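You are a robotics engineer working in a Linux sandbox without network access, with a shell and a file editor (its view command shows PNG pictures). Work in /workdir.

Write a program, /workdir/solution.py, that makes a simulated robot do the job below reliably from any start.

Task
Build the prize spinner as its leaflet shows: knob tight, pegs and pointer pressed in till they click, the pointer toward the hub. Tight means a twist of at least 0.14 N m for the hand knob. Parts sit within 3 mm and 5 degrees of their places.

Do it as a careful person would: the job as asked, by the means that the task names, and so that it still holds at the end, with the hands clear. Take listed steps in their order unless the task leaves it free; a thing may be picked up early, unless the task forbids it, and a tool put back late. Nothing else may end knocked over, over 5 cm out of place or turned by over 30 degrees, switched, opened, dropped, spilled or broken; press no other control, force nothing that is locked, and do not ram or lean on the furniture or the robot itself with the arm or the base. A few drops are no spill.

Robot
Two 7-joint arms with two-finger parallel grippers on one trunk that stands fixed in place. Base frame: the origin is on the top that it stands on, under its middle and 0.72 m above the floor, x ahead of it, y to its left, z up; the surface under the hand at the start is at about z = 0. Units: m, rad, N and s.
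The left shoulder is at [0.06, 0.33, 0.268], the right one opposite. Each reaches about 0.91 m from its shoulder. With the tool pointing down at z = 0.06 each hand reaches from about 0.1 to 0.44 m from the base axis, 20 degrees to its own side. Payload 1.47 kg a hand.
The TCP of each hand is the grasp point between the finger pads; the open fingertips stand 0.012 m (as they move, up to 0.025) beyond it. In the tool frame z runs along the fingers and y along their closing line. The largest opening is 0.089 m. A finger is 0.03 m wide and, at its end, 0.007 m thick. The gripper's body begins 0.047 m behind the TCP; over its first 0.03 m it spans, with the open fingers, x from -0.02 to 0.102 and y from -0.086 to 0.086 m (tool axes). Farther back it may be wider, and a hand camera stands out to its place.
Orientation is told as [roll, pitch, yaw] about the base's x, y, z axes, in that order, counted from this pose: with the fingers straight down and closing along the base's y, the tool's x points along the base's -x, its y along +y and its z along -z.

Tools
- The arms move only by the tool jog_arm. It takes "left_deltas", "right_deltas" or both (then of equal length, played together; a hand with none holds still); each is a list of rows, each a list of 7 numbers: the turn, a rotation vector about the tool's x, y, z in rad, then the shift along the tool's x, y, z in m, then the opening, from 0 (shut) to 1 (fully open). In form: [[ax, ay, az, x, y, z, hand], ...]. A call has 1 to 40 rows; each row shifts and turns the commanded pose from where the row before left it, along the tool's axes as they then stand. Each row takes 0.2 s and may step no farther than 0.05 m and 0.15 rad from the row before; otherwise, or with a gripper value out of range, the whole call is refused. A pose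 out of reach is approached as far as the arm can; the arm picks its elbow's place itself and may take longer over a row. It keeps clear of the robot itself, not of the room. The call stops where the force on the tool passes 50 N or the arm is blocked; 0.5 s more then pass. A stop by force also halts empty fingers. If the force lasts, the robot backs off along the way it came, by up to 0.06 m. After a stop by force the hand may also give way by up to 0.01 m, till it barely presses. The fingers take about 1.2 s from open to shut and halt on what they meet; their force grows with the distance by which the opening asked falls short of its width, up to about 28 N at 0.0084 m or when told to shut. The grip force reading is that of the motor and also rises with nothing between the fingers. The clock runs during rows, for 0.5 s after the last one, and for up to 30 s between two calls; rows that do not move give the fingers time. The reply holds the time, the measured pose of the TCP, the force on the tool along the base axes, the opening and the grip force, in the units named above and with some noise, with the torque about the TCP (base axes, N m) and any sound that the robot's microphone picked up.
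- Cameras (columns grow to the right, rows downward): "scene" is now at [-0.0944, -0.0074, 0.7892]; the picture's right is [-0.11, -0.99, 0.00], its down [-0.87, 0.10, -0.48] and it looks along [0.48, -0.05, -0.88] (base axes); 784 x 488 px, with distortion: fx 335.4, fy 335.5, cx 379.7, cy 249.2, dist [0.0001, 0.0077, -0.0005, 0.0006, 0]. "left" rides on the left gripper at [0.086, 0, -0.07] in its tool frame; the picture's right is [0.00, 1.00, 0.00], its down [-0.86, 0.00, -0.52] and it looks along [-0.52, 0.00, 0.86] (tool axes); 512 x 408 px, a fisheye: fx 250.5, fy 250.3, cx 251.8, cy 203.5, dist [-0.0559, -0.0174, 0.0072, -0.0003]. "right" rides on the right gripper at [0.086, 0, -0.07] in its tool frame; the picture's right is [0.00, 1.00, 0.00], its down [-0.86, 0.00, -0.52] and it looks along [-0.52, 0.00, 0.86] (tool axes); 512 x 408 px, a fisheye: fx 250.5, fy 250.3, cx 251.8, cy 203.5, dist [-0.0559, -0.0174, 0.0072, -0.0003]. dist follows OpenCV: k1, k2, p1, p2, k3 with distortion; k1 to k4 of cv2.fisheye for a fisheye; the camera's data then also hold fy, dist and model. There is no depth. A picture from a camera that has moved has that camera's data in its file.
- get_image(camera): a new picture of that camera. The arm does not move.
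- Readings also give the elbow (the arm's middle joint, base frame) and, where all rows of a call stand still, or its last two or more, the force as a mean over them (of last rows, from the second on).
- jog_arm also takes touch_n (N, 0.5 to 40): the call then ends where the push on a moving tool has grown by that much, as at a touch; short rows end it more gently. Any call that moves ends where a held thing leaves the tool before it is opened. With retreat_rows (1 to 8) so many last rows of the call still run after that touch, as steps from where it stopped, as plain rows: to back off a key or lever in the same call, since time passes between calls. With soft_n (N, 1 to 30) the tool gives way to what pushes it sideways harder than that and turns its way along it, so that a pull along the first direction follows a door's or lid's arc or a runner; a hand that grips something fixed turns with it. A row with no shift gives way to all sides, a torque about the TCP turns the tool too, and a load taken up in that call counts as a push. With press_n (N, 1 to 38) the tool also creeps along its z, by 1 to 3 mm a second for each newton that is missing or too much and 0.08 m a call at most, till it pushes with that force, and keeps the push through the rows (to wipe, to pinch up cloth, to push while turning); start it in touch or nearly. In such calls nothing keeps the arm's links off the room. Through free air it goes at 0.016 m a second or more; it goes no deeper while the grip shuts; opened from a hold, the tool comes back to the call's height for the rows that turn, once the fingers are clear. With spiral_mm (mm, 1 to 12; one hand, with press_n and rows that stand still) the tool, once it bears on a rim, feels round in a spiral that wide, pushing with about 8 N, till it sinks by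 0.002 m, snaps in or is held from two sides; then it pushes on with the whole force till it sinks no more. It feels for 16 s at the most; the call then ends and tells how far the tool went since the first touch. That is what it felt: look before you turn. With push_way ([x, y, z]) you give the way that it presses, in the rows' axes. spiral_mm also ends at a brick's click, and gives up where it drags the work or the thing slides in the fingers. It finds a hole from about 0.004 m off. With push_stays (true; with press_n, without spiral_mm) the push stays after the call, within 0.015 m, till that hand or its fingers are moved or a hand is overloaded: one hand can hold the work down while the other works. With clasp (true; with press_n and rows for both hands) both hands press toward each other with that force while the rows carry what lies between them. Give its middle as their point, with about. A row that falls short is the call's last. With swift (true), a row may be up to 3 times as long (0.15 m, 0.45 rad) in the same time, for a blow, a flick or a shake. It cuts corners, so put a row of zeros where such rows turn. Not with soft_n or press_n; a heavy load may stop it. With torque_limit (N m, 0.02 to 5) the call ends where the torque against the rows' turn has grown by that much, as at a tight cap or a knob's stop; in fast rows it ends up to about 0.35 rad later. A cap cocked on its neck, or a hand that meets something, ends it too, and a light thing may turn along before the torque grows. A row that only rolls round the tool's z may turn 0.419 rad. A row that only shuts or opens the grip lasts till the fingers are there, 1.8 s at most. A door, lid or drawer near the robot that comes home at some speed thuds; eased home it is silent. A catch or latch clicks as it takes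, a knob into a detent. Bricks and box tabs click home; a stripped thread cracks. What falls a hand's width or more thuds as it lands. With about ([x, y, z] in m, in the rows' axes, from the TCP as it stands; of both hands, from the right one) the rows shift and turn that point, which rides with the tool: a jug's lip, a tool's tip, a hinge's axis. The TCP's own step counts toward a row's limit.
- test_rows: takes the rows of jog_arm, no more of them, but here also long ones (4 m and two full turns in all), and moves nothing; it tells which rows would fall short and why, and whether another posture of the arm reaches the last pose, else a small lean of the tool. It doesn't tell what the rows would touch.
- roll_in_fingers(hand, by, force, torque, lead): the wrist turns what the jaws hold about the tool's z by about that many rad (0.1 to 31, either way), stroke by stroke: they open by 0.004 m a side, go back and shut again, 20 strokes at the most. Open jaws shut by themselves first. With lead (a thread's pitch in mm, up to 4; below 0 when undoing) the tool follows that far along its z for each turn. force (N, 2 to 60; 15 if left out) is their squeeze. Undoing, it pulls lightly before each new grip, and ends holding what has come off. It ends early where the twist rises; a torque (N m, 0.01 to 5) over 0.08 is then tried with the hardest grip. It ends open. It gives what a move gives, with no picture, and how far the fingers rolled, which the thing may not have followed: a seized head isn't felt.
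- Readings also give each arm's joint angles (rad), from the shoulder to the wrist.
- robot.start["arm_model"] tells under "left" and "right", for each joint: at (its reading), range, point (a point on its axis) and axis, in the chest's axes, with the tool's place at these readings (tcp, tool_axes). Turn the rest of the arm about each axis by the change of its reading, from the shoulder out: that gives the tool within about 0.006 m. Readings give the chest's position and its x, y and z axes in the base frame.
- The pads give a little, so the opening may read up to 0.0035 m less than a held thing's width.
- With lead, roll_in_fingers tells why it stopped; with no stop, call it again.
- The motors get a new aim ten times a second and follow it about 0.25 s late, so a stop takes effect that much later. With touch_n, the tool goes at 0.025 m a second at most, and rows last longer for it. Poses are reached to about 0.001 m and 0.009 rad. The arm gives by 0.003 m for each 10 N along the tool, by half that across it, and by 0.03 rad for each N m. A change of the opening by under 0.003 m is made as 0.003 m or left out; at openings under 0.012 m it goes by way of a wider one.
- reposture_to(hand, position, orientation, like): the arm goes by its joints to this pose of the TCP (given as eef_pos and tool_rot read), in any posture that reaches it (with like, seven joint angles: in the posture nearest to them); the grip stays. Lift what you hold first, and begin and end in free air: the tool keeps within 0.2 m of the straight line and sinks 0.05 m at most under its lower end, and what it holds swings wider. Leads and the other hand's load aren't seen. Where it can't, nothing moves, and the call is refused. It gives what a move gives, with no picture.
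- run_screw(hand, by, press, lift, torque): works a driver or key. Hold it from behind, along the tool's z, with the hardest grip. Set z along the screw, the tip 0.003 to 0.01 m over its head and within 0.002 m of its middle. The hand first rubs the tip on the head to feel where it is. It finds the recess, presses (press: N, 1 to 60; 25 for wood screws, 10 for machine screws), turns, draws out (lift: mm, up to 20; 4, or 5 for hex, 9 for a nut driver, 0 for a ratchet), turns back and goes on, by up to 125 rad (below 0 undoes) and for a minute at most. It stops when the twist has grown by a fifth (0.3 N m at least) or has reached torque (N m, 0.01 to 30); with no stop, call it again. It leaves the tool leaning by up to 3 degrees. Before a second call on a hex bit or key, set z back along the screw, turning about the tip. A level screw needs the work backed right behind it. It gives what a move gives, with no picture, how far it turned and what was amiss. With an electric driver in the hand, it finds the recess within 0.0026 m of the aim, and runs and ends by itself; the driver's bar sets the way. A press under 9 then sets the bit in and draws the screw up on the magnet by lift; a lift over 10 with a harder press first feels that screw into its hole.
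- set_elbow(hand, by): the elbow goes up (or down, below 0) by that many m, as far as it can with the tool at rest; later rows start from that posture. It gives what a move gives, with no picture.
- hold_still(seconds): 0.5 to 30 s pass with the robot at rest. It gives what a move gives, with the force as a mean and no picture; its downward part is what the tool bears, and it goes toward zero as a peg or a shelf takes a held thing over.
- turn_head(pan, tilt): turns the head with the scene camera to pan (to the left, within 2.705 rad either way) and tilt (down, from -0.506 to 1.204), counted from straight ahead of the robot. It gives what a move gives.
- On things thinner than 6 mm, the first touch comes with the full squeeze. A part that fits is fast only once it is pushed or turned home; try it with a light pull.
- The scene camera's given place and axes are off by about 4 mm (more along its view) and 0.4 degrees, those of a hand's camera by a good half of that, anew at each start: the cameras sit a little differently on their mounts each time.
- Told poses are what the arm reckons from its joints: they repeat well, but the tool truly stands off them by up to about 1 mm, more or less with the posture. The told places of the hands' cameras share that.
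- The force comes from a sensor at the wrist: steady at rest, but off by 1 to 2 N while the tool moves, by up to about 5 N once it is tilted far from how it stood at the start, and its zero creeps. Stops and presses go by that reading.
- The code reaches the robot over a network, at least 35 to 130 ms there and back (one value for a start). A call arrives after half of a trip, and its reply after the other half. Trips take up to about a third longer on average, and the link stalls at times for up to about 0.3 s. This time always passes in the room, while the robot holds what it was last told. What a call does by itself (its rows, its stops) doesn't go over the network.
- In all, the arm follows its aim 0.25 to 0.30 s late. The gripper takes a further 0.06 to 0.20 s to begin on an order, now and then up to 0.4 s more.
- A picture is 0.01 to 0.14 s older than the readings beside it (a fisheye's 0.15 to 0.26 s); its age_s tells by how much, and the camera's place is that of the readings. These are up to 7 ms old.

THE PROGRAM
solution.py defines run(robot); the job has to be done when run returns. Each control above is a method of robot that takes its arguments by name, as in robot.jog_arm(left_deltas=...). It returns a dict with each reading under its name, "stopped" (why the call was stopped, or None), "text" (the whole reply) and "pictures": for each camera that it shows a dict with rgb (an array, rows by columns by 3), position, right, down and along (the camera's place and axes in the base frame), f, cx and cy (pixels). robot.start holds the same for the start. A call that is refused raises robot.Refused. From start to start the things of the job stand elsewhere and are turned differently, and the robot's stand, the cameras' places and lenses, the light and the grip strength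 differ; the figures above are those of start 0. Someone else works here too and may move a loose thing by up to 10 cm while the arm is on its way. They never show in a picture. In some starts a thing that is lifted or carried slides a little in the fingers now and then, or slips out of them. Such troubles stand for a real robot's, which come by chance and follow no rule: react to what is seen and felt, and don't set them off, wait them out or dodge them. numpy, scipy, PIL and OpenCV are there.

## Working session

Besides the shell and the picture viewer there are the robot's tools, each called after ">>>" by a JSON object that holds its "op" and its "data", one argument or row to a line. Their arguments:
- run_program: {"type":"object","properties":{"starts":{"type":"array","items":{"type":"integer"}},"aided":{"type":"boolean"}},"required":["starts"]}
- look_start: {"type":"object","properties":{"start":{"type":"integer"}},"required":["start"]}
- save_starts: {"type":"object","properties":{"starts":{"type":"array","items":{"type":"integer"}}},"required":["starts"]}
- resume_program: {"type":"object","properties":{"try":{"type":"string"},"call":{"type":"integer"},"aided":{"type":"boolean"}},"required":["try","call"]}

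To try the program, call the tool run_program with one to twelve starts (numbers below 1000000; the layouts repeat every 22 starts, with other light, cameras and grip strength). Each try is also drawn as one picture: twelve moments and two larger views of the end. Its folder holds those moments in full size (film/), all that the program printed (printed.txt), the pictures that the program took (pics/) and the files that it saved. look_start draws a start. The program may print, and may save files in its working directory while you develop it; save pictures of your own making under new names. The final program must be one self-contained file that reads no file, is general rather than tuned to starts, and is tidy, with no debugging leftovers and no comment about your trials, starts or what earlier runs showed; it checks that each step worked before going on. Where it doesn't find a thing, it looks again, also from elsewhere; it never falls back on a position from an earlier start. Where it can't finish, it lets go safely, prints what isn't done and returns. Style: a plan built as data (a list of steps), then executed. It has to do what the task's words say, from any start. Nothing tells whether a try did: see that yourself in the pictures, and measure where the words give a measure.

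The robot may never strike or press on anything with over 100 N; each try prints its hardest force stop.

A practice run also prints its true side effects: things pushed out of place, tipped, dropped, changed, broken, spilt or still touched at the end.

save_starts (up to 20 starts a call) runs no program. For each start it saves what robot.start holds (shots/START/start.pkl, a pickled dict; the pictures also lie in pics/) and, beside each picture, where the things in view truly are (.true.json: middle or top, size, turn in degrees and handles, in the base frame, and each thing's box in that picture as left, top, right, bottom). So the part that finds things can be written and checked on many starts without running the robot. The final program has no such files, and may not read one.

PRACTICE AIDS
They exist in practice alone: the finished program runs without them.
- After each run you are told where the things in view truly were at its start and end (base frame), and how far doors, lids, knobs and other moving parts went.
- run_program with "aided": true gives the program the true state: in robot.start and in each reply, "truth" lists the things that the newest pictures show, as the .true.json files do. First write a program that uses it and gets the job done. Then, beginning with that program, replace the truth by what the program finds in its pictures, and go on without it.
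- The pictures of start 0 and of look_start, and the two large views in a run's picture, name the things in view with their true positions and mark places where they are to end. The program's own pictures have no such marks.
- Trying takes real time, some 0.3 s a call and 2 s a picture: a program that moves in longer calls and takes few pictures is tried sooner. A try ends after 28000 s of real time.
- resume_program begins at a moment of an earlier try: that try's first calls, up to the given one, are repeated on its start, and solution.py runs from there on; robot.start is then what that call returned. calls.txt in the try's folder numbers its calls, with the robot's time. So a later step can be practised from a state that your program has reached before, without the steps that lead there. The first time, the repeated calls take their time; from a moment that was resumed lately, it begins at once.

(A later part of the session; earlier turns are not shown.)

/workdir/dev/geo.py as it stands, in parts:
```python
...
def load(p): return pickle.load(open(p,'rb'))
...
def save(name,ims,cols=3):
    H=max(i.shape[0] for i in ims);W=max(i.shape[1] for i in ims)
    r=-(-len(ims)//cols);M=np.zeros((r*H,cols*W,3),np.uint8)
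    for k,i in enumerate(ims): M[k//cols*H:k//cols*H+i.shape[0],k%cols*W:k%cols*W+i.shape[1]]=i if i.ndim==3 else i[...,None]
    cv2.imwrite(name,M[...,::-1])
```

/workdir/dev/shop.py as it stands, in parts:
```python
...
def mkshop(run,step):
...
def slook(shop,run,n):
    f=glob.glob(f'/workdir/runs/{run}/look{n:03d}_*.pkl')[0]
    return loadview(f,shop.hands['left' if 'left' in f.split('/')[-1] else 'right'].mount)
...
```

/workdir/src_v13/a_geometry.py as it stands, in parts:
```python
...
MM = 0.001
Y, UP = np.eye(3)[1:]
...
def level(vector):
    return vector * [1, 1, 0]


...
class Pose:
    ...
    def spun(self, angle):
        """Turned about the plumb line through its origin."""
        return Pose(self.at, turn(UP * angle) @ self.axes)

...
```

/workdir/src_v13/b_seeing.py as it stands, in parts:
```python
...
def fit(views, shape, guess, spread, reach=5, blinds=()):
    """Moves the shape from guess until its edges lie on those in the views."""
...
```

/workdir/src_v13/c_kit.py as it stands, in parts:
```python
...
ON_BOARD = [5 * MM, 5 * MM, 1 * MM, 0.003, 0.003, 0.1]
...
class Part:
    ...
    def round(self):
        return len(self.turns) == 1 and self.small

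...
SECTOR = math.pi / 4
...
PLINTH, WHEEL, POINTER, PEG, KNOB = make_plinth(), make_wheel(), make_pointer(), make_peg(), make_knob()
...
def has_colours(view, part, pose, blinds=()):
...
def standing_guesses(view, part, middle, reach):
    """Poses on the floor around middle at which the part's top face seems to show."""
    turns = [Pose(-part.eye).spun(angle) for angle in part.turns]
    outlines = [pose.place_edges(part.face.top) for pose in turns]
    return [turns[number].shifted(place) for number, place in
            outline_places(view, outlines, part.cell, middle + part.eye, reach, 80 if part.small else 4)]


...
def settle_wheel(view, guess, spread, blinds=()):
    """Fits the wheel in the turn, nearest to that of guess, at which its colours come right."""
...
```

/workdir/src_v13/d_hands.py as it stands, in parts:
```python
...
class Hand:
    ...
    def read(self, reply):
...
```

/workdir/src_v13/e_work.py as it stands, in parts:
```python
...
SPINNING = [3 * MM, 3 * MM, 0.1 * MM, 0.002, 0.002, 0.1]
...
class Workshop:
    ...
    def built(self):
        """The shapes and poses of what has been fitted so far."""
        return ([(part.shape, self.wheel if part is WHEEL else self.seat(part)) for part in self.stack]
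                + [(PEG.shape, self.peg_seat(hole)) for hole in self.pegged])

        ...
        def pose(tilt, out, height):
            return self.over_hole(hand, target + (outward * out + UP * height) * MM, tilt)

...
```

>>> {"op": "resume_program", "data": {
  "try": "083_start1037",
  "call": 568
}}

```text
start 1037: the program ran to its end; ended at 1205 s after 141 calls; force stops 0; side effects: none; picture: runs/087_start1037/film.png
truly, at the start (base frame, m): spinner plinth middle [0.299, -0.072, 0.055], turned -91.0 degrees; axle collar middle [0.229, 0.334, 0.019], turned -91.0 degrees; thrust bearing middle [0.228, 0.259, 0.017], turned -91.0 degrees; thick washer middle [0.359, -0.391, 0.022], turned -91.0 degrees; painted wheel middle [0.402, 0.28, 0.026], turned -91.0 degrees; wheel peg middle [0.217, -0.216, 0.029], turned -1.0 degrees; wheel peg middle [0.216, -0.274, 0.029], turned -1.0 degrees; wheel peg middle [0.215, -0.332, 0.029], turned -1.0 degrees; wheel peg middle [0.214, -0.39, 0.029], turned -1.0 degrees; wheel peg middle [0.277, -0.217, 0.029], turned -1.0 degrees; wheel peg middle [0.276, -0.275, 0.029], turned -1.0 degrees; wheel peg middle [0.275, -0.333, 0.029], turned -1.0 degrees; wheel peg middle [0.274, -0.391, 0.029], turned -1.0 degrees; hand knob middle [0.36, -0.313, 0.023], turned -1.0 degrees; wheel pointer middle [0.36, -0.233, 0.046], turned -91.0 degrees; spinner board middle [0.339, -0.023, 0.013], turned -91.0 degrees
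truly, at the end (base frame, m): spinner plinth middle [0.3, -0.023, 0.055], turned -100.0 degrees; axle collar middle [0.276, -0.018, 0.043], turned -124.0 degrees; thrust bearing middle [0.275, -0.018, 0.054], turned -105.0 degrees; thick washer middle [0.276, -0.018, 0.088], turned 151.0 degrees; painted wheel middle [0.276, -0.018, 0.072], turned -156.0 degrees; wheel peg middle [0.331, 0.041, 0.076], turned 153.0 degrees; wheel peg middle [0.195, -0.02, 0.076], turned -47.0 degrees; wheel peg middle [0.217, 0.037, 0.076], turned -85.0 degrees; wheel peg middle [0.215, -0.391, 0.029], turned -2.0 degrees; wheel peg middle [0.334, -0.073, 0.075], turned 64.0 degrees; wheel peg middle [0.356, -0.016, 0.075], turned 138.0 degrees; wheel peg middle [0.22, -0.076, 0.076], turned 4.0 degrees; wheel peg middle [0.273, 0.062, 0.075], turned -104.0 degrees; hand knob middle [0.275, -0.018, 0.102], turned 86.0 degrees; wheel pointer middle [0.36, -0.233, 0.046], turned -91.0 degrees; spinner board middle [0.339, -0.023, 0.013], turned -91.0 degrees
```

```bash
cd /workdir && grep -v '^$' runs/087_start1037/printed.txt | cut -c1-200 | head -150
```

```text
== press in peg 8 (call 0, look 0, t 932)
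   follow [273.2047 -71.8657  60.3971] yaw -46.67 tilt 0.01 sup 0.94 133
   survey 0 True 0.46 0.99
   survey 1 True 0.34 0.98
   survey 2 True 0.44 0.92
   survey 3 True 0.52 0.87
   survey 4 True 0.50 0.98
   survey 5 True 0.32 1.00
   survey 6 True 0.47 1.00
   survey 7 False 1.00 0.13
   plinth yaw -1.38
  slide None [-1.5047 57.7657 -0.8268] [-4.  -4.4  2.1] 0.0333
press in peg 8: the wheel is not to be seen on the axle
look again: the wheel is not to be seen on the axle
    found peg [(213.3, -390.3, 14.0, 1.0)]
    found peg [(213.6, -390.1, 14.0, 1.0)]
    found peg [(213.6, -390.1, 14.0, 1.0)]
   grasp: 24 free 0
    found peg [(214.7, -390.5, 14.0, 0.98)]
   foot [ 213.7853 -390.6557   15.8895]
    found peg [(214.7, -390.5, 14.0, 0.98)]
   grasp: 24 free 0
  gripped 0.0116 [ 0.1636 -0.1468 -0.5073]
   centred by 0.462893914231044
   hold peg [-0.3931 -0.0001 -0.0789] [ 0.     -1.3359  0.    ] sup 0.73 36 tw 0.23
press in peg 8: the wheel is not to be seen on the axle
look again: the wheel is not to be seen on the axle
   hold peg [-0.0807 -0.     -0.0182] [-0.      0.1825  0.    ] sup 0.71 36 tw -0.17
press in peg 8: the wheel is not to be seen on the axle
     tap 0 [ 0.9 -0.1 -1.1] 0.9
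     tap 0 [-0.2  0.1 -2.1] 0.0
     tap 0 [ 0.3 -0.1 -4. ] -0.2
   put back [ 0.3956  0.1871 -0.0131] stopped in row 2 (right hand): the force on the tool changed by as much as was asked; the commanded pose now lies on the row's line, as far along as the tool got
look again: the wheel is not to be seen on the axle
    found peg [(213.6, -390.6, 14.0, 1.0)]
    found peg [(214.0, -390.6, 14.0, 1.0)]
    found peg [(214.0, -390.6, 14.0, 1.0)]
   grasp: 24 free 0
    found peg [(215.0, -390.9, 14.0, 1.0)]
   foot [ 214.1622 -391.0389   15.7115]
    found peg [(215.0, -390.9, 14.0, 1.0)]
   grasp: 24 free 0
  gripped 0.0116 [ 0.0628  0.2512 -0.4073]
   centred by 0.09459960974911308
   hold peg [-0.3294  0.     -0.0675] [-0.     -0.7201 -0.    ] sup 0.77 44 tw 0.01
press in peg 8: the wheel is not to be seen on the axle
look again: the wheel is not to be seen on the axle
   hold peg [-0.0296  0.     -0.0065] [-0.     -0.0512  0.    ] sup 0.75 43 tw -0.01
press in peg 8: the wheel is not to be seen on the axle
look again: the wheel is not to be seen on the axle
   hold peg [-0.0292  0.     -0.0064] [-0.     -0.0478 -0.    ] sup 0.79 43 tw -0.01
press in peg 8: the wheel is not to be seen on the axle
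     tap 0 [ 0.4 -0.  -1.1] 0.2
     tap 0 [ 0.7  0.2 -2. ] 0.6
     tap 0 [ 0.4  0.5 -3.3] 0.3
   put back [ 0.4903  0.292  -0.2615] stopped in row 2 (right hand): the force on the tool changed by as much as was asked; the commanded pose now lies on the row's line, as far along as the tool got
look again: the wheel is not to be seen on the axle
    found peg [(213.8, -390.9, 14.0, 1.0)]
    found peg [(214.4, -390.9, 14.0, 1.0)]
    found peg [(214.4, -390.9, 14.0, 1.0)]
   grasp: 24 free 0
    found peg [(215.1, -391.1, 14.0, 1.0)]
   foot [ 214.4914 -391.2192   15.1497]
    found peg [(215.1, -391.1, 14.0, 1.0)]
   grasp: 24 free 0
  gripped 0.0116 [0.5162 0.177  0.3927]
   centred by 0.09118863573254199
   hold peg [ 0.0169 -0.      0.0035] [ 0.     -0.3132 -0.    ] sup 0.81 44 tw 0.16
press in peg 8: the wheel is not to be seen on the axle
look again: the wheel is not to be seen on the axle
   hold peg [-0.0011  0.     -0.0002] [ 0.    -0.268  0.   ] sup 0.84 43 tw 0.12
press in peg 8: the wheel is not to be seen on the axle
    found wheel [(275.2, -18.2, 59.0, 0.65, 2)]
   follow [275.2216 -18.1637  58.9609] yaw 113.97 tilt 1.71 sup 0.00 0
   survey 0 True 0.52 0.92
   survey 1 True 0.51 1.00
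   survey 2 True 0.69 1.00
   survey 3 True 1.00 0.33
   survey 4 True 0.36 0.96
   survey 5 True 0.22 0.98
   survey 6 True 0.44 0.97
   survey 7 False 0.53 0.93
   plinth yaw -10.51
     tap 0 [ 0.4  0.7 -0.7] 0.3
     tap 0 [ 0.5  0.4 -1.8] 0.2
     tap 0 [ 0.3  0.5 -3. ] 0.6
     tap 0 [ 0.5  0.5 -4.4] 0.2
   put back [0.4703 0.667  0.0449] stopped in row 2 (right hand): the force on the tool changed by as much as was asked; the commanded pose now lies on the row's line, as far along as the tool got
Not done: press in peg 8; turn the wheel on after peg 8; have the spinner in its place; check the pegs; press in the pointer; leave the spinner in its place; look the spinner over; clear the hand away
```

```bash
cd /workdir && ls runs/087_start1037/*.pkl | head -40 | xargs -n1 basename | tr '\n' ' '; cat dev/shop.py; grep -n 'def settle_wheel' -B2 -A22 src/c_kit.py; grep -n '^def find' -A62 src/c_kit.py
```

```text
look000_right.pkl look001_right.pkl look002_right.pkl look003_right.pkl look004_right.pkl look005_right.pkl look006_right.pkl look007_right.pkl look008_right.pkl look009_right.pkl look010_right.pkl look011_right.pkl look012_right.pkl look013_right.pkl look014_right.pkl look015_right.pkl look016_right.pkl look017_right.pkl look018_right.pkl look019_right.pkl look020_right.pkl look021_right.pkl look022_right.pkl look023_right.pkl look024_right.pkl look025_right.pkl look026_right.pkl look027_right.pkl look028_right.pkl look029_right.pkl look030_right.pkl look031_right.pkl # offline workshop from a state file
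exec(open('/workdir/dev/off.py').read())
for f in ('d_hands','e_work'): exec(open(f'/workdir/src/{f}.py').read())
def mkshop(run,step):
    st=eval(open(f'/workdir/runs/{run}/state{step:02d}.txt').read())
    P=lambda p: None if p is None else Pose(np.array(p[0]),np.array(p[1]))
    shop=Workshop.__new__(Workshop); parts={p.name:p for p in (COLLAR,BEARING,WHEEL,WASHER,KNOB)}
    shop.plinth,shop.wheel,shop.stack,shop.pegged=P(st['plinth']),P(st['wheel']),[parts[n] for n in st['stack']],set(st['pegged'])
    shop.height_error=st['other']['height_error']; shop.failed_grasps=0; shop.sighted={}; shop.proud=None
    st2=eval(open(sorted(glob.glob(f'/workdir/runs/{run}/state0[02].txt'))[-1]).read()) if glob.glob(f'/workdir/runs/{run}/state0[02].txt') else st
    pl=P(st2['plinth']); shop.board=Pose(level(pl.place(BOARD_MIDDLE))+UP*BOARD).spun(pl.yaw); w=st2['sighted'].get('wheel')
    shop.loose_wheel=Pose(np.array([0,0,-1.]) if not w else np.array(w[0] if len(w[0])==3 else w[0][0]))
    shop.hands={}
    for side,h in st['hands'].items():
        hand=Hand.__new__(Hand); hand.side=side; hand.sign=1 if side=='left' else -1; hand.shoulder=np.array([.06,.33*hand.sign,.268]); hand.mount=np.array(h['mount']); hand.load=None; hand.middles=h['middles']
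        shop.hands[side]=hand
    return shop
def slook(shop,run,n):
    f=glob.glob(f'/workdir/runs/{run}/look{n:03d}_*.pkl')[0]
    return loadview(f,shop.hands['left' if 'left' in f.split('/')[-1] else 'right'].mount)
def tr(v,name): return [(*np.round(np.array(t['centre'])*1000).astype(int).tolist(),t['tilt']) for t in v.truth if name in t['name']]
269-
270-
271:def settle_wheel(view, guess, spread, blinds=()):
272-    """Fits the wheel in the turn, nearest to that of guess, at which its colours come right."""
273-    best = clearest(fit([view], WHEEL.shape, guess.nudged(np.r_[0, 0, 0, UP * angle]), spread, 5, blinds)
274-                    for angle in np.radians([0, -15, 15, -7, 7, 22]))
275-    for sectors in (0, 1, -1, 2):
276-        pose = best.pose.nudged(np.r_[0, 0, 0, UP * sectors * SECTOR])
277-        if has_colours(view, WHEEL, pose, blinds):
278-            return Sighting(pose, best.support, best.count)
279-    return Sighting(guess, 0.0, 0)
280-
281-
282-def leaning_guesses(view, middle, reach, possible):
283-    """Poses around middle at which the wheel's rim seems to show if it leans on something, where its red does."""
284-    attitudes = WHEEL.attitudes(np.radians(np.arange(0, 360, 20)), np.radians([8, 14, 21, 28, 35]))
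285-    poses = [WHEEL.resting(np.zeros(3), axes) for axes in attitudes]
286-    face = np.concatenate([trace(circle(radius, 40), 35, 100)[:, :3] for radius in (40, 60, 80)])
287-    for tile in filter(possible, plan_grid(middle, 0.04, int(reach / 0.04)).reshape(-1, 3)):
288-        if np.mean(view.frames(tile + face) & within(colours(view, tile + face), WHEEL.swatches[1][1])) > 0.12:
289-            outlines = [cast_outline(WHEEL_OUTLINE, pose, view.camera.at - tile) for pose in poses]
290-            for number, place in outline_places(view, outlines, WHEEL.cell, tile, 0.03, 1):
291-                yield poses[number].shifted(place)
292-
293-
352:def find(view, part, middle, reach, blinds, rests, possible=np.any):
353-    """The poses of all such parts that rest within reach of middle, the clearest first."""
354-    clarity = part.clarity - (0.05 if part.fallen else 0.15) * (reach < 0.03)
355-    spread = SLIDE if part.round else SLIDE_AND_TURN if part.small else ON_BOARD
356-
357-    def merit(sighting):
358-        return sighting.support + 0.12 * (abs(sighting.pose.at[2] - part.rests[0]) < MM and not part.fallen)
359-
360-    def apart(*sightings):
361-        point = part.middle if part.fallen else part.eye
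362-        return view.between(*(sighting.pose.place(point) for sighting in sightings)) > 0.05
363-
364-    found = []
365-    for floor in (level(middle) + UP * rest for rest in rests):
366-        if part.fallen:
367-            for guess in toppled_guesses(view, part, floor, reach, possible):
368-                pose = grounded([view], part, guess, blinds)
369-                if has_colours(view, part, pose, blinds):
370-                    found.append(settle_toppled([view], part, pose, blinds))
371-        elif part is WHEEL:
372-            found += sight_wheel(view, floor, reach, blinds, possible)
373-        else:
374-            for pose in standing_guesses(view, part, floor, reach):
375-                if possible(pose.at) and has_colours(view, part, pose, blinds):
376-                    rack = [(RACK_SHAPE, pose)] if is_racked(part, pose) else []
377-                    found += [fit([view], part.shape, pose, spread, pixels, [*blinds, *rack]) for pixels in (3, 5)]
378-    distinct = []
379-    for sighting in sorted(found, key=merit, reverse=True):
380-        if (sighting.support > clarity and sighting.count >= 15 and has_colours(view, part, sighting.pose, blinds)
381-                and all(apart(sighting, other) for other in distinct)):
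382-            distinct.append(sighting)
383-    if distinct: print("    found", part.name, [(*np.round(s.pose.at / MM, 1).tolist(), round(float(s.support), 2), *[round(math.degrees(s.pose.tilt))] * (part.fallen or part is WHEEL)) for s in distinct])  #dbg
384-    return [sighting.pose for sighting in distinct]
```

```bash
cd /workdir && cat src/b_seeing.py | sed -n 1,330p
```

```text
# -------------------------------------------------------------------- seeing

def told_pose(picture):
    u, _, vt = np.linalg.svd(np.array([picture["right"], picture["down"], picture["along"]]).T)
    return Pose(np.array(picture["position"], float), u @ vt)


class View:
    """One picture of a hand's fisheye camera."""

    LAST_ROW = 335
    WIDEST_ANGLE = 0.98

    def __init__(self, picture, tool, mount):
        self.image = picture["rgb"].astype(np.float32)
        self.focal = np.array([picture["f"], picture["fy"]])
        self.centre = np.array([picture["cx"], picture["cy"]])
        self.distortion = np.r_[picture["dist"][:4][::-1], 1]
        self.told = told_pose(picture)
        self.camera = self.told.nudged(mount)
        self.tool = tool
        self.blinds = []        # shapes and poses of what is in the way

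    @cached_property
    def board_colour(self):
        """The colour of the tan board, which is picked out against the hand's white body."""
        white = np.median(self.image[-28:-8, 200:310].reshape(-1, 3), axis=0) + 1
        pixels = self.image[:self.LAST_ROW:4, ::4].reshape(-1, 3) + 1
        red, green, blue = np.log(pixels / white).T
        tan = pixels[(abs(red - green - 0.13) < 0.13) & (abs(blue - green + 0.33) < 0.17) & (green > -0.7)]
        if len(tan) < 50:
            return white * [1.42, 1.25, 0.93]
        return np.median(tan[tan[:, 1] >= np.percentile(tan[:, 1], 40)], axis=0)

    def project(self, points, camera=None):
        camera = camera or self.camera
        local = (points - camera.at) @ camera.axes
        across = np.hypot(local[..., 0], local[..., 1]) + 1e-12
        angle = np.arctan2(across, local[..., 2])
        spread = angle * np.polyval(self.distortion, np.minimum(angle, 1.3) ** 2) / across
        return local[..., :2] * spread[..., None] * self.focal + self.centre

    def between(self, a, b):
        """The angle that lies between two points."""
        return np.linalg.norm(unit(a - self.camera.at) - unit(b - self.camera.at))

    def frames(self, points):
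        pixels = self.project(points)
        ahead = unit(points - self.camera.at) @ self.camera.axes[:, 2]
        return ((ahead > math.cos(self.WIDEST_ANGLE)) & (pixels > 5).all(-1)
                & (pixels < [self.image.shape[1] - 6, self.LAST_ROW]).all(-1))

    def shows(self, points, blinds=()):
        shown = self.frames(points)
        for shape, pose in [*self.blinds, *blinds]:
            back = pose.inverse()
            shown &= ~shape.hides(back.place(points), back.place(self.camera.at), 0.8 * MM)
        return shown

    def sample(self, pixels):
        pixels = pixels.astype(np.float32)
        return cv2.remap(self.image, pixels[..., 0], pixels[..., 1], cv2.INTER_CUBIC)

    def match(self, shape, pose, reach, blinds=()):
        """Pairs the shape's visible edges with picture edges up to reach pixels away."""
        edges = shape.edges(pose.inverse().place(self.camera.at))
        edges = edges[self.shows(pose.place(edges[:, :3]), blinds)]
        if not len(edges):
            return Matches(self, np.zeros((0, 3)), *np.zeros((2, 0, 2)), np.zeros(0))
        pixels = self.project(pose.place(edges[:, :3]))
        along = unit(self.project(pose.place(edges[:, :3] + 0.1 * MM * edges[:, 3:])) - pixels)
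        across = along[:, ::-1] * [1, -1]
        steps = np.arange(-reach - 2, reach + 2.01, 0.25)
        line = pixels[:, None] + steps[:, None] * across[:, None]
        profile = sum(self.sample(line + side * along[:, None]) for side in (-0.8, 0, 0.8)) / 3
        slope = 4 * np.linalg.norm(gaussian_filter1d(profile, 2.5, axis=1, order=1), axis=2)
        before, peak, after = slope[:, :-2], slope[:, 1:-1], slope[:, 2:]
        steps = steps[1:-1]
        is_peak = (peak >= before) & (peak > after) & (abs(steps) <= reach)
        merit = is_peak * peak * np.exp(-0.5 * (steps / (0.7 * reach)) ** 2)
        best = np.arange(len(edges)), merit.argmax(1)
        bend = np.minimum(before[best] - 2 * peak[best] + after[best], -1e-6)
        offset = steps[best[1]] + 0.25 * np.clip(0.5 * (before[best] - after[best]) / bend, -1, 1)
        contrast = is_peak[best] * peak[best] / (4 + 0.06 * profile.mean((1, 2)))
        return Matches(self, edges[:, :3], pixels + offset[:, None] * across, across, np.clip(contrast, 0, 1) ** 2)


@dataclass
class Matches:
    view: View
    points: np.ndarray
    pixels: np.ndarray
    across: np.ndarray
    weights: np.ndarray

    def misses(self, pose, camera=None):
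        return ((self.view.project(pose.place(self.points), camera) - self.pixels) * self.across).sum(1)


@dataclass
class Sighting:
    pose: Pose
    support: float      # share of the visible edges that the picture confirms
    count: int          # number of visible edge points


def clearest(sightings):
    return max(sightings, key=lambda sighting: sighting.support)


def solve(misses, weights, change, spread, scale):
    """Improves change by robust least squares; its parts are expected to lie within spread."""
    spread = np.asarray(spread, float)
    free = np.flatnonzero(spread)
    change = change.copy()
    for _ in range(3):
        now = misses(change)
        slopes = np.array([misses(change + 1e-6 * np.eye(len(spread))[i]) - now for i in free]).T / 1e-6
        trust = weights / (scale ** 2 + now ** 2)
        normal = slopes.T @ (slopes * trust[:, None]) + np.diag(spread[free] ** -2)
        change[free] -= np.linalg.solve(normal, slopes.T @ (trust * now) + change[free] / spread[free] ** 2)
    return change


def fit(views, shape, guess, spread, reach=5, blinds=()):
    """Moves the shape from guess until its edges lie on those in the views."""
    def misses(change):
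        return np.concatenate([matches.misses(guess.nudged(change)) for matches in found])

    change = np.zeros(6)
    for limit in [r for r in (12, 8, 5, 3, 2) if r <= reach] + [1.5, 1.5]:
        found = [view.match(shape, guess.nudged(change), limit, blinds) for view in views]
        weights = np.concatenate([matches.weights for matches in found])
        if len(weights) < 6:
            return Sighting(guess, 0.0, len(weights))
        change = solve(misses, weights, change, spread, limit / 4)
    support = np.mean((abs(misses(change)) < 0.9) * np.sqrt(weights))
    return Sighting(guess.nudged(change), float(support), len(weights))


def crossing(views, points):
    """Where the lines from the views' cameras through the points come closest together."""
    rays = [unit(point - view.camera.at) for view, point in zip(views, points)]
    across = [1.002 * np.eye(3) - np.outer(ray, ray) for ray in rays]
    return np.linalg.solve(sum(across), sum(matrix @ point for matrix, point in zip(across, points)))


def finger_middle(view, width):
    """Where along the tool's y the middle between the fingertips shows, or None if they are unclear."""
    places = []
    for side in (-1, 1):
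        edge = np.array([[0.015, side * (width / 2 + 0.0073), z, *UP] for z in np.linspace(0.017, 0.023, 8)])
        sighting = fit([view], Shape([], [edge]), view.tool, [0, 2 * MM, 0, 0, 0, 0], 3)
        if sighting.support < 0.8:
            return None
        places.append((view.tool.inverse() @ sighting.pose).at[1])
    return np.mean(places) if abs(places[0] - places[1]) < 2.5 * MM else None


def fit_mount(views, shape, guess):
    """Finds how the camera really sits on its mount, from views of one thing that lies still."""
    def misses(change):
        return np.concatenate([m.misses(guess.nudged(change[:6]), m.view.told.nudged(change[6:])) for m in found])

    found = [view.match(shape, fit([view], shape, guess, FREE, 8).pose, 1.5) for view in views]
    weights = np.concatenate([matches.weights for matches in found])
    change = np.zeros(12)
    for scale in (3, 1, 0.5, 0.4):
        change = solve(misses, weights, change, FREE + [1 * MM] * 3 + [0.002] * 3, scale)
    return change[6:], guess.nudged(change[:6]), float(np.median(abs(misses(change))))
```

```bash
cd /workdir && sed -n 200,350p src/c_kit.py; python3 - <<'E'
import pickle
from PIL import Image
ims=[Image.fromarray(pickle.load(open(f'/workdir/runs/087_start1037/look{n:03d}_right.pkl','rb'))[0]['rgb']) for n in (0,1)]
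out=Image.new('RGB',(1024,408)); out.paste(ims[0],(0,0)); out.paste(ims[1],(512,0)); out.save('/workdir/dev/v087.png')
E
```

```text
def plan_grid(middle, cell, half):
    offsets = np.arange(-half, half + 1) * cell
    return middle + np.dstack([*np.meshgrid(offsets, offsets), np.zeros([len(offsets)] * 2)])


def outline_places(view, outlines, cell, middle, reach, count):
    """Where, on middle's level and within reach of it, the picture's edges best follow one of the outlines.

    Gives pairs of an outline's number and a place.
    """
    margin = math.ceil(max(abs(outline[:, :2]).max() for outline in outlines) / cell) + 1
    grid = plan_grid(middle, cell, math.ceil(reach / cell) + margin)
    plan = cv2.GaussianBlur(view.sample(view.project(grid)), (0, 0), 0.8)
    slope = cv2.Sobel(plan, cv2.CV_32F, 1, 0, scale=1 / 8) + 1j * cv2.Sobel(plan, cv2.CV_32F, 0, 1, scale=1 / 8)
    floor = (2 + 0.02 * plan.mean(2)) ** 2
    grain = view.frames(grid) * (slope ** 2).sum(2) / ((abs(slope) ** 2).sum(2) + floor)
    grain = np.dstack([grain.real, grain.imag]).astype(np.float32)
    scores = []
    for outline in outlines:
        across = -(outline[:, 3] + 1j * outline[:, 4]) ** 2
        stencil = np.zeros((2 * margin + 1, 2 * margin + 1, 2), np.float32)
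        columns, rows = (np.round(outline[:, :2] / cell).astype(int) + margin).T
        np.add.at(stencil, (rows, columns), np.c_[across.real, across.imag] / len(outline))
        scores.append(cv2.matchTemplate(grain, stencil, cv2.TM_CCORR))
    best, which = np.max(scores, axis=0), np.argmax(scores, axis=0)
    rows, columns = np.nonzero((best == cv2.dilate(best, np.ones((7, 7)))) & (best > 0.15))
    return [(which[rows[i], columns[i]], grid[rows[i] + margin, columns[i] + margin])
            for i in np.argsort(-best[rows, columns])[:count]]


def standing_guesses(view, part, middle, reach):
    """Poses on the floor around middle at which the part's top face seems to show."""
    turns = [Pose(-part.eye).spun(angle) for angle in part.turns]
    outlines = [pose.place_edges(part.face.top) for pose in turns]
    return [turns[number].shifted(place) for number, place in
            outline_places(view, outlines, part.cell, middle + part.eye, reach, 80 if part.small else 4)]


def cast_outline(shape, pose, eye):
    """The shape's edges as they show from eye against the level z = 0."""
    edges = pose.place_edges(shape.edges(pose.inverse().place(eye)))
    here, onward = (eye + (points - eye) * eye[2] / (eye[2] - points[:, 2:])
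                    for points in (edges[:, :3], edges[:, :3] + 0.1 * MM * edges[:, 3:]))
    return np.c_[here, unit(onward - here)]


def toppled_guesses(view, part, middle, reach, possible):
    """Poses on the floor around middle at which the toppled part's outline seems to show, where its colour does."""
    spots = plan_grid(middle, 3 * MM, math.ceil(reach / (3 * MM))).reshape(-1, 3)
    spots = spots[view.shows(spots + UP * 8 * MM)]
    spots = spots[within(colours(view, spots + UP * 8 * MM), part.swatches[0][1])] if len(spots) else spots
    poses = [part.resting(np.zeros(3), axes) for axes in part.attitudes(np.radians(np.arange(0, 360, 15)), part.tilts)]
    poses = [pose.shifted(-level(pose.place(part.middle))) for pose in poses]
    tiles = np.round((spots - middle) / 0.06)
    for tile in np.unique(tiles, axis=0):
        patch = spots[(tiles == tile).all(1)]
        if len(patch) >= 4 and any(map(possible, patch)):
            centre = (patch.min(0) + patch.max(0)) / 2
            outlines = [cast_outline(part.shape, pose, view.camera.at - centre) for pose in poses]
            span = np.ptp(patch, axis=0).max() / 2 + 0.015
            for number, place in outline_places(view, outlines, part.cell, centre, span, 8):
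                if possible(place):
                    yield poses[number].shifted(place)


def is_racked(part, pose):
    """Whether the part stands in a hole of its rack."""
    return part.rests[0] == RACK and abs(pose.at[2] - RACK) < MM


def settle_wheel(view, guess, spread, blinds=()):
    """Fits the wheel in the turn, nearest to that of guess, at which its colours come right."""
    best = clearest(fit([view], WHEEL.shape, guess.nudged(np.r_[0, 0, 0, UP * angle]), spread, 5, blinds)
                    for angle in np.radians([0, -15, 15, -7, 7, 22]))
    for sectors in (0, 1, -1, 2):
        pose = best.pose.nudged(np.r_[0, 0, 0, UP * sectors * SECTOR])
        if has_colours(view, WHEEL, pose, blinds):
            return Sighting(pose, best.support, best.count)
    return Sighting(guess, 0.0, 0)


def leaning_guesses(view, middle, reach, possible):
    """Poses around middle at which the wheel's rim seems to show if it leans on something, where its red does."""
    attitudes = WHEEL.attitudes(np.radians(np.arange(0, 360, 20)), np.radians([8, 14, 21, 28, 35]))
    poses = [WHEEL.resting(np.zeros(3), axes) for axes in attitudes]
    face = np.concatenate([trace(circle(radius, 40), 35, 100)[:, :3] for radius in (40, 60, 80)])
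    for tile in filter(possible, plan_grid(middle, 0.04, int(reach / 0.04)).reshape(-1, 3)):
        if np.mean(view.frames(tile + face) & within(colours(view, tile + face), WHEEL.swatches[1][1])) > 0.12:
            outlines = [cast_outline(WHEEL_OUTLINE, pose, view.camera.at - tile) for pose in poses]
            for number, place in outline_places(view, outlines, WHEEL.cell, tile, 0.03, 1):
                yield poses[number].shifted(place)


def sight_wheel(view, middle, reach, blinds, possible):
    """Sightings of the wheel on the floor around middle: lying flat or, if that is unclear, leaning on something."""
    found = [settle_wheel(view, pose, ON_BOARD, blinds) for pose in standing_guesses(view, WHEEL, middle, reach)]
    if not any(sighting.support > 0.8 for sighting in found):
        rims = [fit([view], WHEEL_OUTLINE, pose, ANYHOW, 12, blinds)
                for pose in leaning_guesses(view, middle, reach, possible)]
        found += [settle_wheel(view, rim.pose, FREE, blinds) for rim in rims if rim.support > 0.6]
    return found


def stands_out(view, part, pose):
    """How clearly the part's colour differs from that of its surroundings, taken evenly over all its sides."""
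    eye = pose.inverse().place(view.camera.at)
    edges = part.shape.edges(eye)
    aside = 2.5 * MM * unit(np.cross(edges[:, 3:], edges[:, :3] - eye))
    around, aside = np.r_[edges[:, :3] + aside, edges[:, :3] - aside], np.r_[aside, -aside] @ pose.axes.T
    outside = ~part.shape.hides(around + 0.05 * unit(around - eye), eye, 1.5 * MM)
    around, aside = pose.place(around[outside]), aside[outside]
    seen, body = colours(view, around), np.median(colours(view, pose.place(part.swatches[0][0])), axis=0)
    contrast = abs(np.log(seen[:, 0] / body[0])) + 2 * abs(seen[:, 1:] - body[1:]).sum(1)
    contrast = np.minimum(1, contrast / max(0.25, 0.5 * np.median(contrast))) * (0.5 + 0.5 * view.shows(around))
    sides = np.round(np.arctan2(aside[:, 1], aside[:, 0]) / SECTOR) % 8
    return np.mean([contrast[sides == side].mean() for side in np.unique(sides)])


def grounded(views, part, pose, solids):
    """The nearest pose at which the part rests on one of the solids: in the line of sight of one view, else plumb."""
    way = unit(pose.place(part.middle) - views[0].camera.at) if len(views) == 1 else -UP
    steps = np.arange(-50, 51, 2) * MM
    points = pose.place(part.shape.rims) + steps[:, None, None] * way
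    sunk = np.any([shape.holds(place.inverse().place(points), -2 * MM).any(1) for shape, place in solids], axis=0)
    return pose.shifted(way * min(steps[:-1][sunk[1:] & ~sunk[:-1]] - MM, key=abs, default=0.0))


def settle_toppled(views, part, guess, solids):
    """Fits a toppled part that lies on or against the solids."""
    pose = fit(views, part.shape, guess, ANYHOW, 5, solids).pose
    sighting = fit(views, part.shape, grounded(views, part, pose, solids), SNUG, 2, solids)
    sighting.support *= np.mean([stands_out(view, part, sighting.pose) for view in views]) ** 2
    return sighting


def measure_toppled(views, part, poses, solids):
    """The pose of a toppled part that agrees with two views, given its pose in each; None if there is none."""
    middle = crossing(views, [pose.place(part.middle) for pose in poses])
    ways = [bearing(side * pose.axes[:, 2]) for pose in poses for side in (1, -1)]
    tilts = (0.0, *part.tilts) if part.height < part.width else part.tilts
    best = clearest(settle_toppled(views, part, Pose(middle - axes @ part.middle, axes), solids)
                    for axes in part.attitudes(ways, tilts))
    print("   measured", best.pose.place(part.middle) / MM, "tilt %.0f way %.0f sup %.2f" % (math.degrees(best.pose.tilt), math.degrees(bearing(best.pose.axes[:, 2])), best.support))  #dbg
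    if best.support < 0.6:
        return None
    if not part.round:
        return best.pose
    axes, = part.attitudes([bearing(best.pose.axes[:, 2])], [min(tilts, key=lambda tilt: abs(tilt - best.pose.tilt))])
    return Pose(best.pose.place(part.middle) - axes @ part.middle, axes)
```

View /workdir/dev/v087.png

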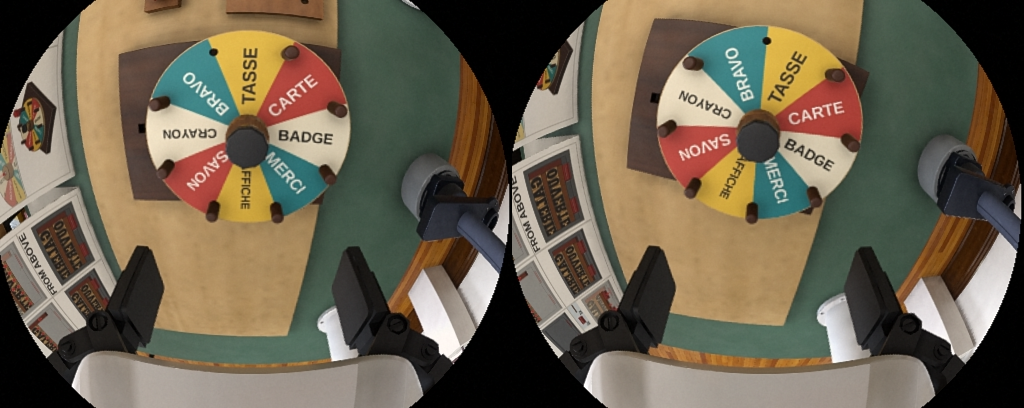

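```bash
cd /workdir && sed -n 95,199p src/c_kit.py; cat > /tmp/t1.py <<'E'
exec(open('/workdir/dev/shop.py').read())
shop=mkshop('083_start1037',22)
v=slook(shop,'087_start1037',1)
shop.wheel=Pose(np.array([273.2-1.5,-71.87+57.77,shop.wheel.at[2]/MM])*MM).spun(math.radians(-46.67))
shop.plinth=Pose(level(shop.wheel.at)+UP*shop.plinth.at[2],shop.plinth.axes)
print(shop.wheel.at, shop.plinth.at, shop.height_error)
blinds=[i for i in shop.built() if i[0] is not WHEEL.shape]
s=settle_wheel(v,shop.wheel,SPINNING,blinds); print('settle',s.pose.at/MM,np.degrees(s.pose.yaw),s.support)
floor=level(shop.plinth.at)+UP*shop.wheel.at[2]
for g in standing_guesses(v,WHEEL,floor,0.13):
    print('guess',g.at/MM,np.degrees(g.yaw))
    for a in (0,-15,15,-7,7,22):
        s=fit([v],WHEEL.shape,g.spun(math.radians(a)),ON_BOARD,5,[]); print('   ',a,s.pose.at/MM,round(np.degrees(s.pose.yaw),1),round(np.degrees(s.pose.tilt),1),round(s.support,2),s.count,[has_colours(v,WHEEL,s.pose.spun(k*SECTOR),[]) for k in range(4)])
print(WHEEL.clarity)
E
python3 /tmp/t1.py
```

```text
    swatches = tuple((np.c_[points, np.full(len(points), 9)] * MM, np.array(colour))
                     for points, colour in ((spots, teal), (spots[:, ::-1], red)))
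    return Part("wheel", Shape([hub], marks, [disc]), disc, swatches, rests=(BOARD,), clarity=0.65,
                height=0.0266, width=0.035, grip_height=0.012, cell=2.5 * MM)


def make_plinth():
    slab = Prism(rectangle(-90, 140, -90, 90), -22, 0, 8)
    shape = Shape([slab, Prism(circle(3.85, 12), 0, 54.8)], [trace(rectangle(107.7, 118.3, -5.3, 5.3), 0, 1.5)])
    wood = swatch(circle(70, 12, (25, 0)), 0, (0.25, 0.8), (-0.15, 0.3), (0.05, 0.45))
    return Part("plinth", shape, slab, (wood,), rests=(DECK,), clarity=0.62,
                height=0.062, turns=np.radians(np.arange(-88, 90, 2)), cell=2.5 * MM)


def make_pointer():
    corners = np.array([[-24.6, 0], [-4.2, -10.9], [11.8, -7.9], [11.8, 7.9], [-4.2, 10.9]])
    head = Prism(corners, 52.5, 64, 2)
    post, tenon = Prism(rectangle(-7.8, 7.8, -7.8, 7.8), 12.5, 52.5), Prism(rectangle(-5, 5, -5, 5), 0, 12.5, 2)
    red = swatch(0.5 * corners, 64, (0.25, 1.1), (0.45, 1.8), (0, 0.6))
    return Part("pointer", Shape([head, post, tenon]), head, (red,), rests=(RACK, *FLOORS), clarity=0.6,
                height=0.064, width=0.022, grip_height=0.0465, turns=np.radians(np.arange(-180, 180, 10)))


def make_peg():
    body = Prism(circle(5.8), 8, 27.4, 1.5, domed=True)
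    wood = swatch(circle(2.5, 6), 28.5, (0.12, 0.95), (-0.2, 0.5), (-0.3, 0.45))
    return Part("peg", Shape([body, Prism(circle(3.1, 16), 0, 8, 1.5)]), body, (wood,), rests=(RACK, *FLOORS),
                clarity=0.88, height=0.0274, width=0.0116, grip_height=0.013, cell=0.7 * MM)


def make_knob():
    body = Prism(circle(15.2), 10.6, 20.5)
    grey = [swatch(circle(r, 12), 20.5, (0.1, 0.75), (-0.35, 0.05), (0.15, 0.55)) for r in (2, 10)]
    return Part("knob", Shape([body], plain=[Prism(circle(8.5), 0, 10.6)]), body, tuple(grey), rests=FLOORS,
                clarity=0.6, height=0.0205, width=0.031, grip_height=0.009)


def toppled(part, shape, waist, core, colour, tilts):
    """The part as it looks when it has fallen over.

    It is gripped at the height waist along its axis; core are points within it that show its colour from any side.
    """
    return replace(part, name="toppled " + part.name, shape=shape, swatches=((core, np.array(colour)),),
                   rests=(BOARD,), clarity=0.5, grip_height=waist * MM, bored=False, tilts=tuple(np.radians(tilts)))


def toppled_ring(part, *colour):
    height = part.height / MM
    shape = Shape(part.shape.solids, [trace(circle(4.1, 12), z) for z in (0, height)])
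    core = np.concatenate([trace(circle(0.35 * part.width / MM, 8), share * height)[:, :3] for share in (0.15, 0.85)])
    return toppled(part, shape, height / 2, core, colour, (30, 60, 90))


PLINTH, WHEEL, POINTER, PEG, KNOB = make_plinth(), make_wheel(), make_pointer(), make_peg(), make_knob()
COLLAR = ring("collar", 14.9, 14, 5, FLOORS, (1.0, 2.4), (-0.35, 0), (0.15, 0.55))
BEARING = ring("bearing", 11.6, 9, 2, FLOORS, (0.55, 2.2), (-0.35, 0), (0.15, 0.55))
WASHER = ring("washer", 12.7, 4, -0.3, (RAILS, BOARD, TABLE), (0.25, 1.7), (-0.35, 0.35), (-1.5, 0.1))
TOPPLED = {
    COLLAR: toppled_ring(COLLAR, (0.6, 2.4), (-0.35, 0.05), (0.1, 0.55)),
    BEARING: toppled_ring(BEARING, (0.3, 2.2), (-0.35, 0.05), (0.1, 0.55)),
    WASHER: toppled_ring(WASHER, (0.1, 1.7), (-0.2, 0.45), (-2.5, -0.2)),
    KNOB: toppled(KNOB, Shape([Prism(circle(15.2), 10.6, 21), Prism(circle(8.5), 0, 10.6)], [trace(circle(3, 12), 0)]),
                  15, trace(circle(13, 12), 16)[:, :3], ((0.03, 0.75), (-0.35, 0.15), (0.05, 0.65)), (55, 90, 180)),
    PEG: toppled(PEG, Shape([Prism(circle(5.8, 16), 8, 29.8, 1.5), Prism(circle(3.1, 12), 0, 8, 1.5)]),
                 19, np.outer(range(12, 28, 2), UP * MM), ((0.08, 0.55), (-0.1, 0.5), (-0.1, 0.45)), (90, 180)),
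    POINTER: toppled(POINTER, POINTER.shape, 52.5, np.outer(range(5, 62, 6), UP * MM),
                     ((0.15, 1.2), (0.45, 2.2), (-0.1, 0.7)), (68, 88)),
}
WHEEL_OUTLINE = Shape(WHEEL.shape.solids)
RACK_HOLES = np.array([[x, -195 - 58 * row, 0] for x in (-121, -61) for row in range(4)]) * MM
RACK_SHAPE = Shape([Prism(circle(40), -20, 6.5)])
FURNITURE = Shape([Prism(rectangle(*sides), -40, top, 1000) for *sides, top in (     # about the middle of the board
    (-500, 500, -700, 700, -12),    # table
    (-160, 160, -400, 400, 0),      # board
    (-139, -39, -390, -176, 10),    # peg rack
    (10, 50, -230, -190, 14),       # pointer's stand
    (10, 40, -379, -357, 8))])      # washer's rails


# ------------------------------------------------------------------- finding

def colours(view, points):
    """Brightness, log red/green and log blue/green at the points, relative to the board."""
    rgb = (view.sample(view.project(points)[None])[0].clip(0) + 2) / view.board_colour
    return np.c_[rgb.mean(1), np.log(rgb[:, [0, 2]] / rgb[:, [1]])]


def within(seen, limits):
    return ((seen >= limits[:, 0]) & (seen <= limits[:, 1])).all(1)


def has_colours(view, part, pose, blinds=()):
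    for points, limits in part.swatches:
        points = pose.place(points)
        points = points[view.shows(points, blinds)]
        if len(points) < 2:
            return False
        seen = colours(view, points)
        if np.mean(within(seen, limits)) < (0.4 if part.fallen else 0.7):
            return False
    if part.bored:
        bore = colours(view, pose.place(trace(circle(1.5, 4), part.face.top[0, 2] / MM)[:, :3]))
        return bore[:, 0].min() < 0.55 * np.percentile(seen[:, 0], 20) or np.median(bore[:, 2]) > seen[:, 2].max() + 0.3
    return True

[ 0.27 -0.01  0.06] [ 0.27 -0.01  0.04] 0.0014268327101981462
settle [271.7  -14.1   60.43] -46.67 0.0
guess [276.7  -19.1   60.43] 0.0
    0 [275.21 -18.23  60.26] -0.0 0.0 0.48 244 [False, False, False, False]
    -15 [275.16 -17.9   59.09] -14.6 0.1 0.4 244 [False, False, False, True]
    15 [275.21 -18.03  60.05] 17.5 0.0 0.38 244 [False, False, True, False]
    -7 [275.13 -18.19  61.07] -2.8 0.1 0.48 245 [False, False, False, False]
    7 [275.21 -18.13  60.69] 6.1 0.1 0.48 244 [False, False, False, False]
    22 [275.13 -17.86  58.19] 24.0 0.3 0.6 244 [False, False, True, False]
guess [371.7  -59.1   60.43] 0.0
    0 [372.48 -58.67  60.99] 0.4 0.1 0.3 234 [False, False, False, False]
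    -15 [372.86 -58.3   60.97] -14.9 0.1 0.26 240 [False, False, False, False]
    15 [372.11 -58.35  62.48] 15.9 0.0 0.29 232 [False, False, False, False]
    -7 [373.17 -58.37  58.85] -5.8 0.1 0.24 242 [False, False, False, False]
    7 [372.51 -58.27  59.67] 6.6 0.0 0.22 235 [False, False, False, False]
    22 [370.54 -58.29  58.77] 23.0 0.1 0.25 237 [False, False, False, False]
guess [381.7  -46.6   60.43] 0.0
    0 [381.57 -45.43  59.82] -1.1 0.1 0.23 246 [False, False, False, False]
    -15 [380.61 -47.42  61.15] -16.0 0.0 0.22 247 [False, False, False, False]
    15 [383.38 -46.18  61.28] 16.7 0.1 0.21 246 [False, False, False, False]
    -7 [381.85 -45.72  59.93] -6.6 0.0 0.23 247 [False, False, False, False]
    7 [382.31 -46.83  58.03] 8.6 0.0 0.27 246 [False, False, False, False]
    22 [381.49 -45.55  60.7 ] 22.6 0.1 0.23 245 [False, False, False, False]
guess [374.2  -29.1   60.43] 0.0
    0 [373.34 -29.92  61.59] -1.3 0.1 0.26 246 [False, False, False, False]
    -15 [374.08 -29.99  61.08] -14.2 0.0 0.28 246 [False, False, False, False]
    15 [373.75 -29.96  59.6 ] 14.4 0.1 0.26 246 [False, False, False, False]
    -7 [374.16 -29.89  59.74] -8.0 0.0 0.25 247 [False, False, False, False]
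    7 [373.96 -29.79  60.39] 7.0 0.0 0.24 247 [False, False, False, False]
    22 [373.29 -29.82  60.79] 21.7 0.1 0.24 247 [False, False, False, False]
0.65
```

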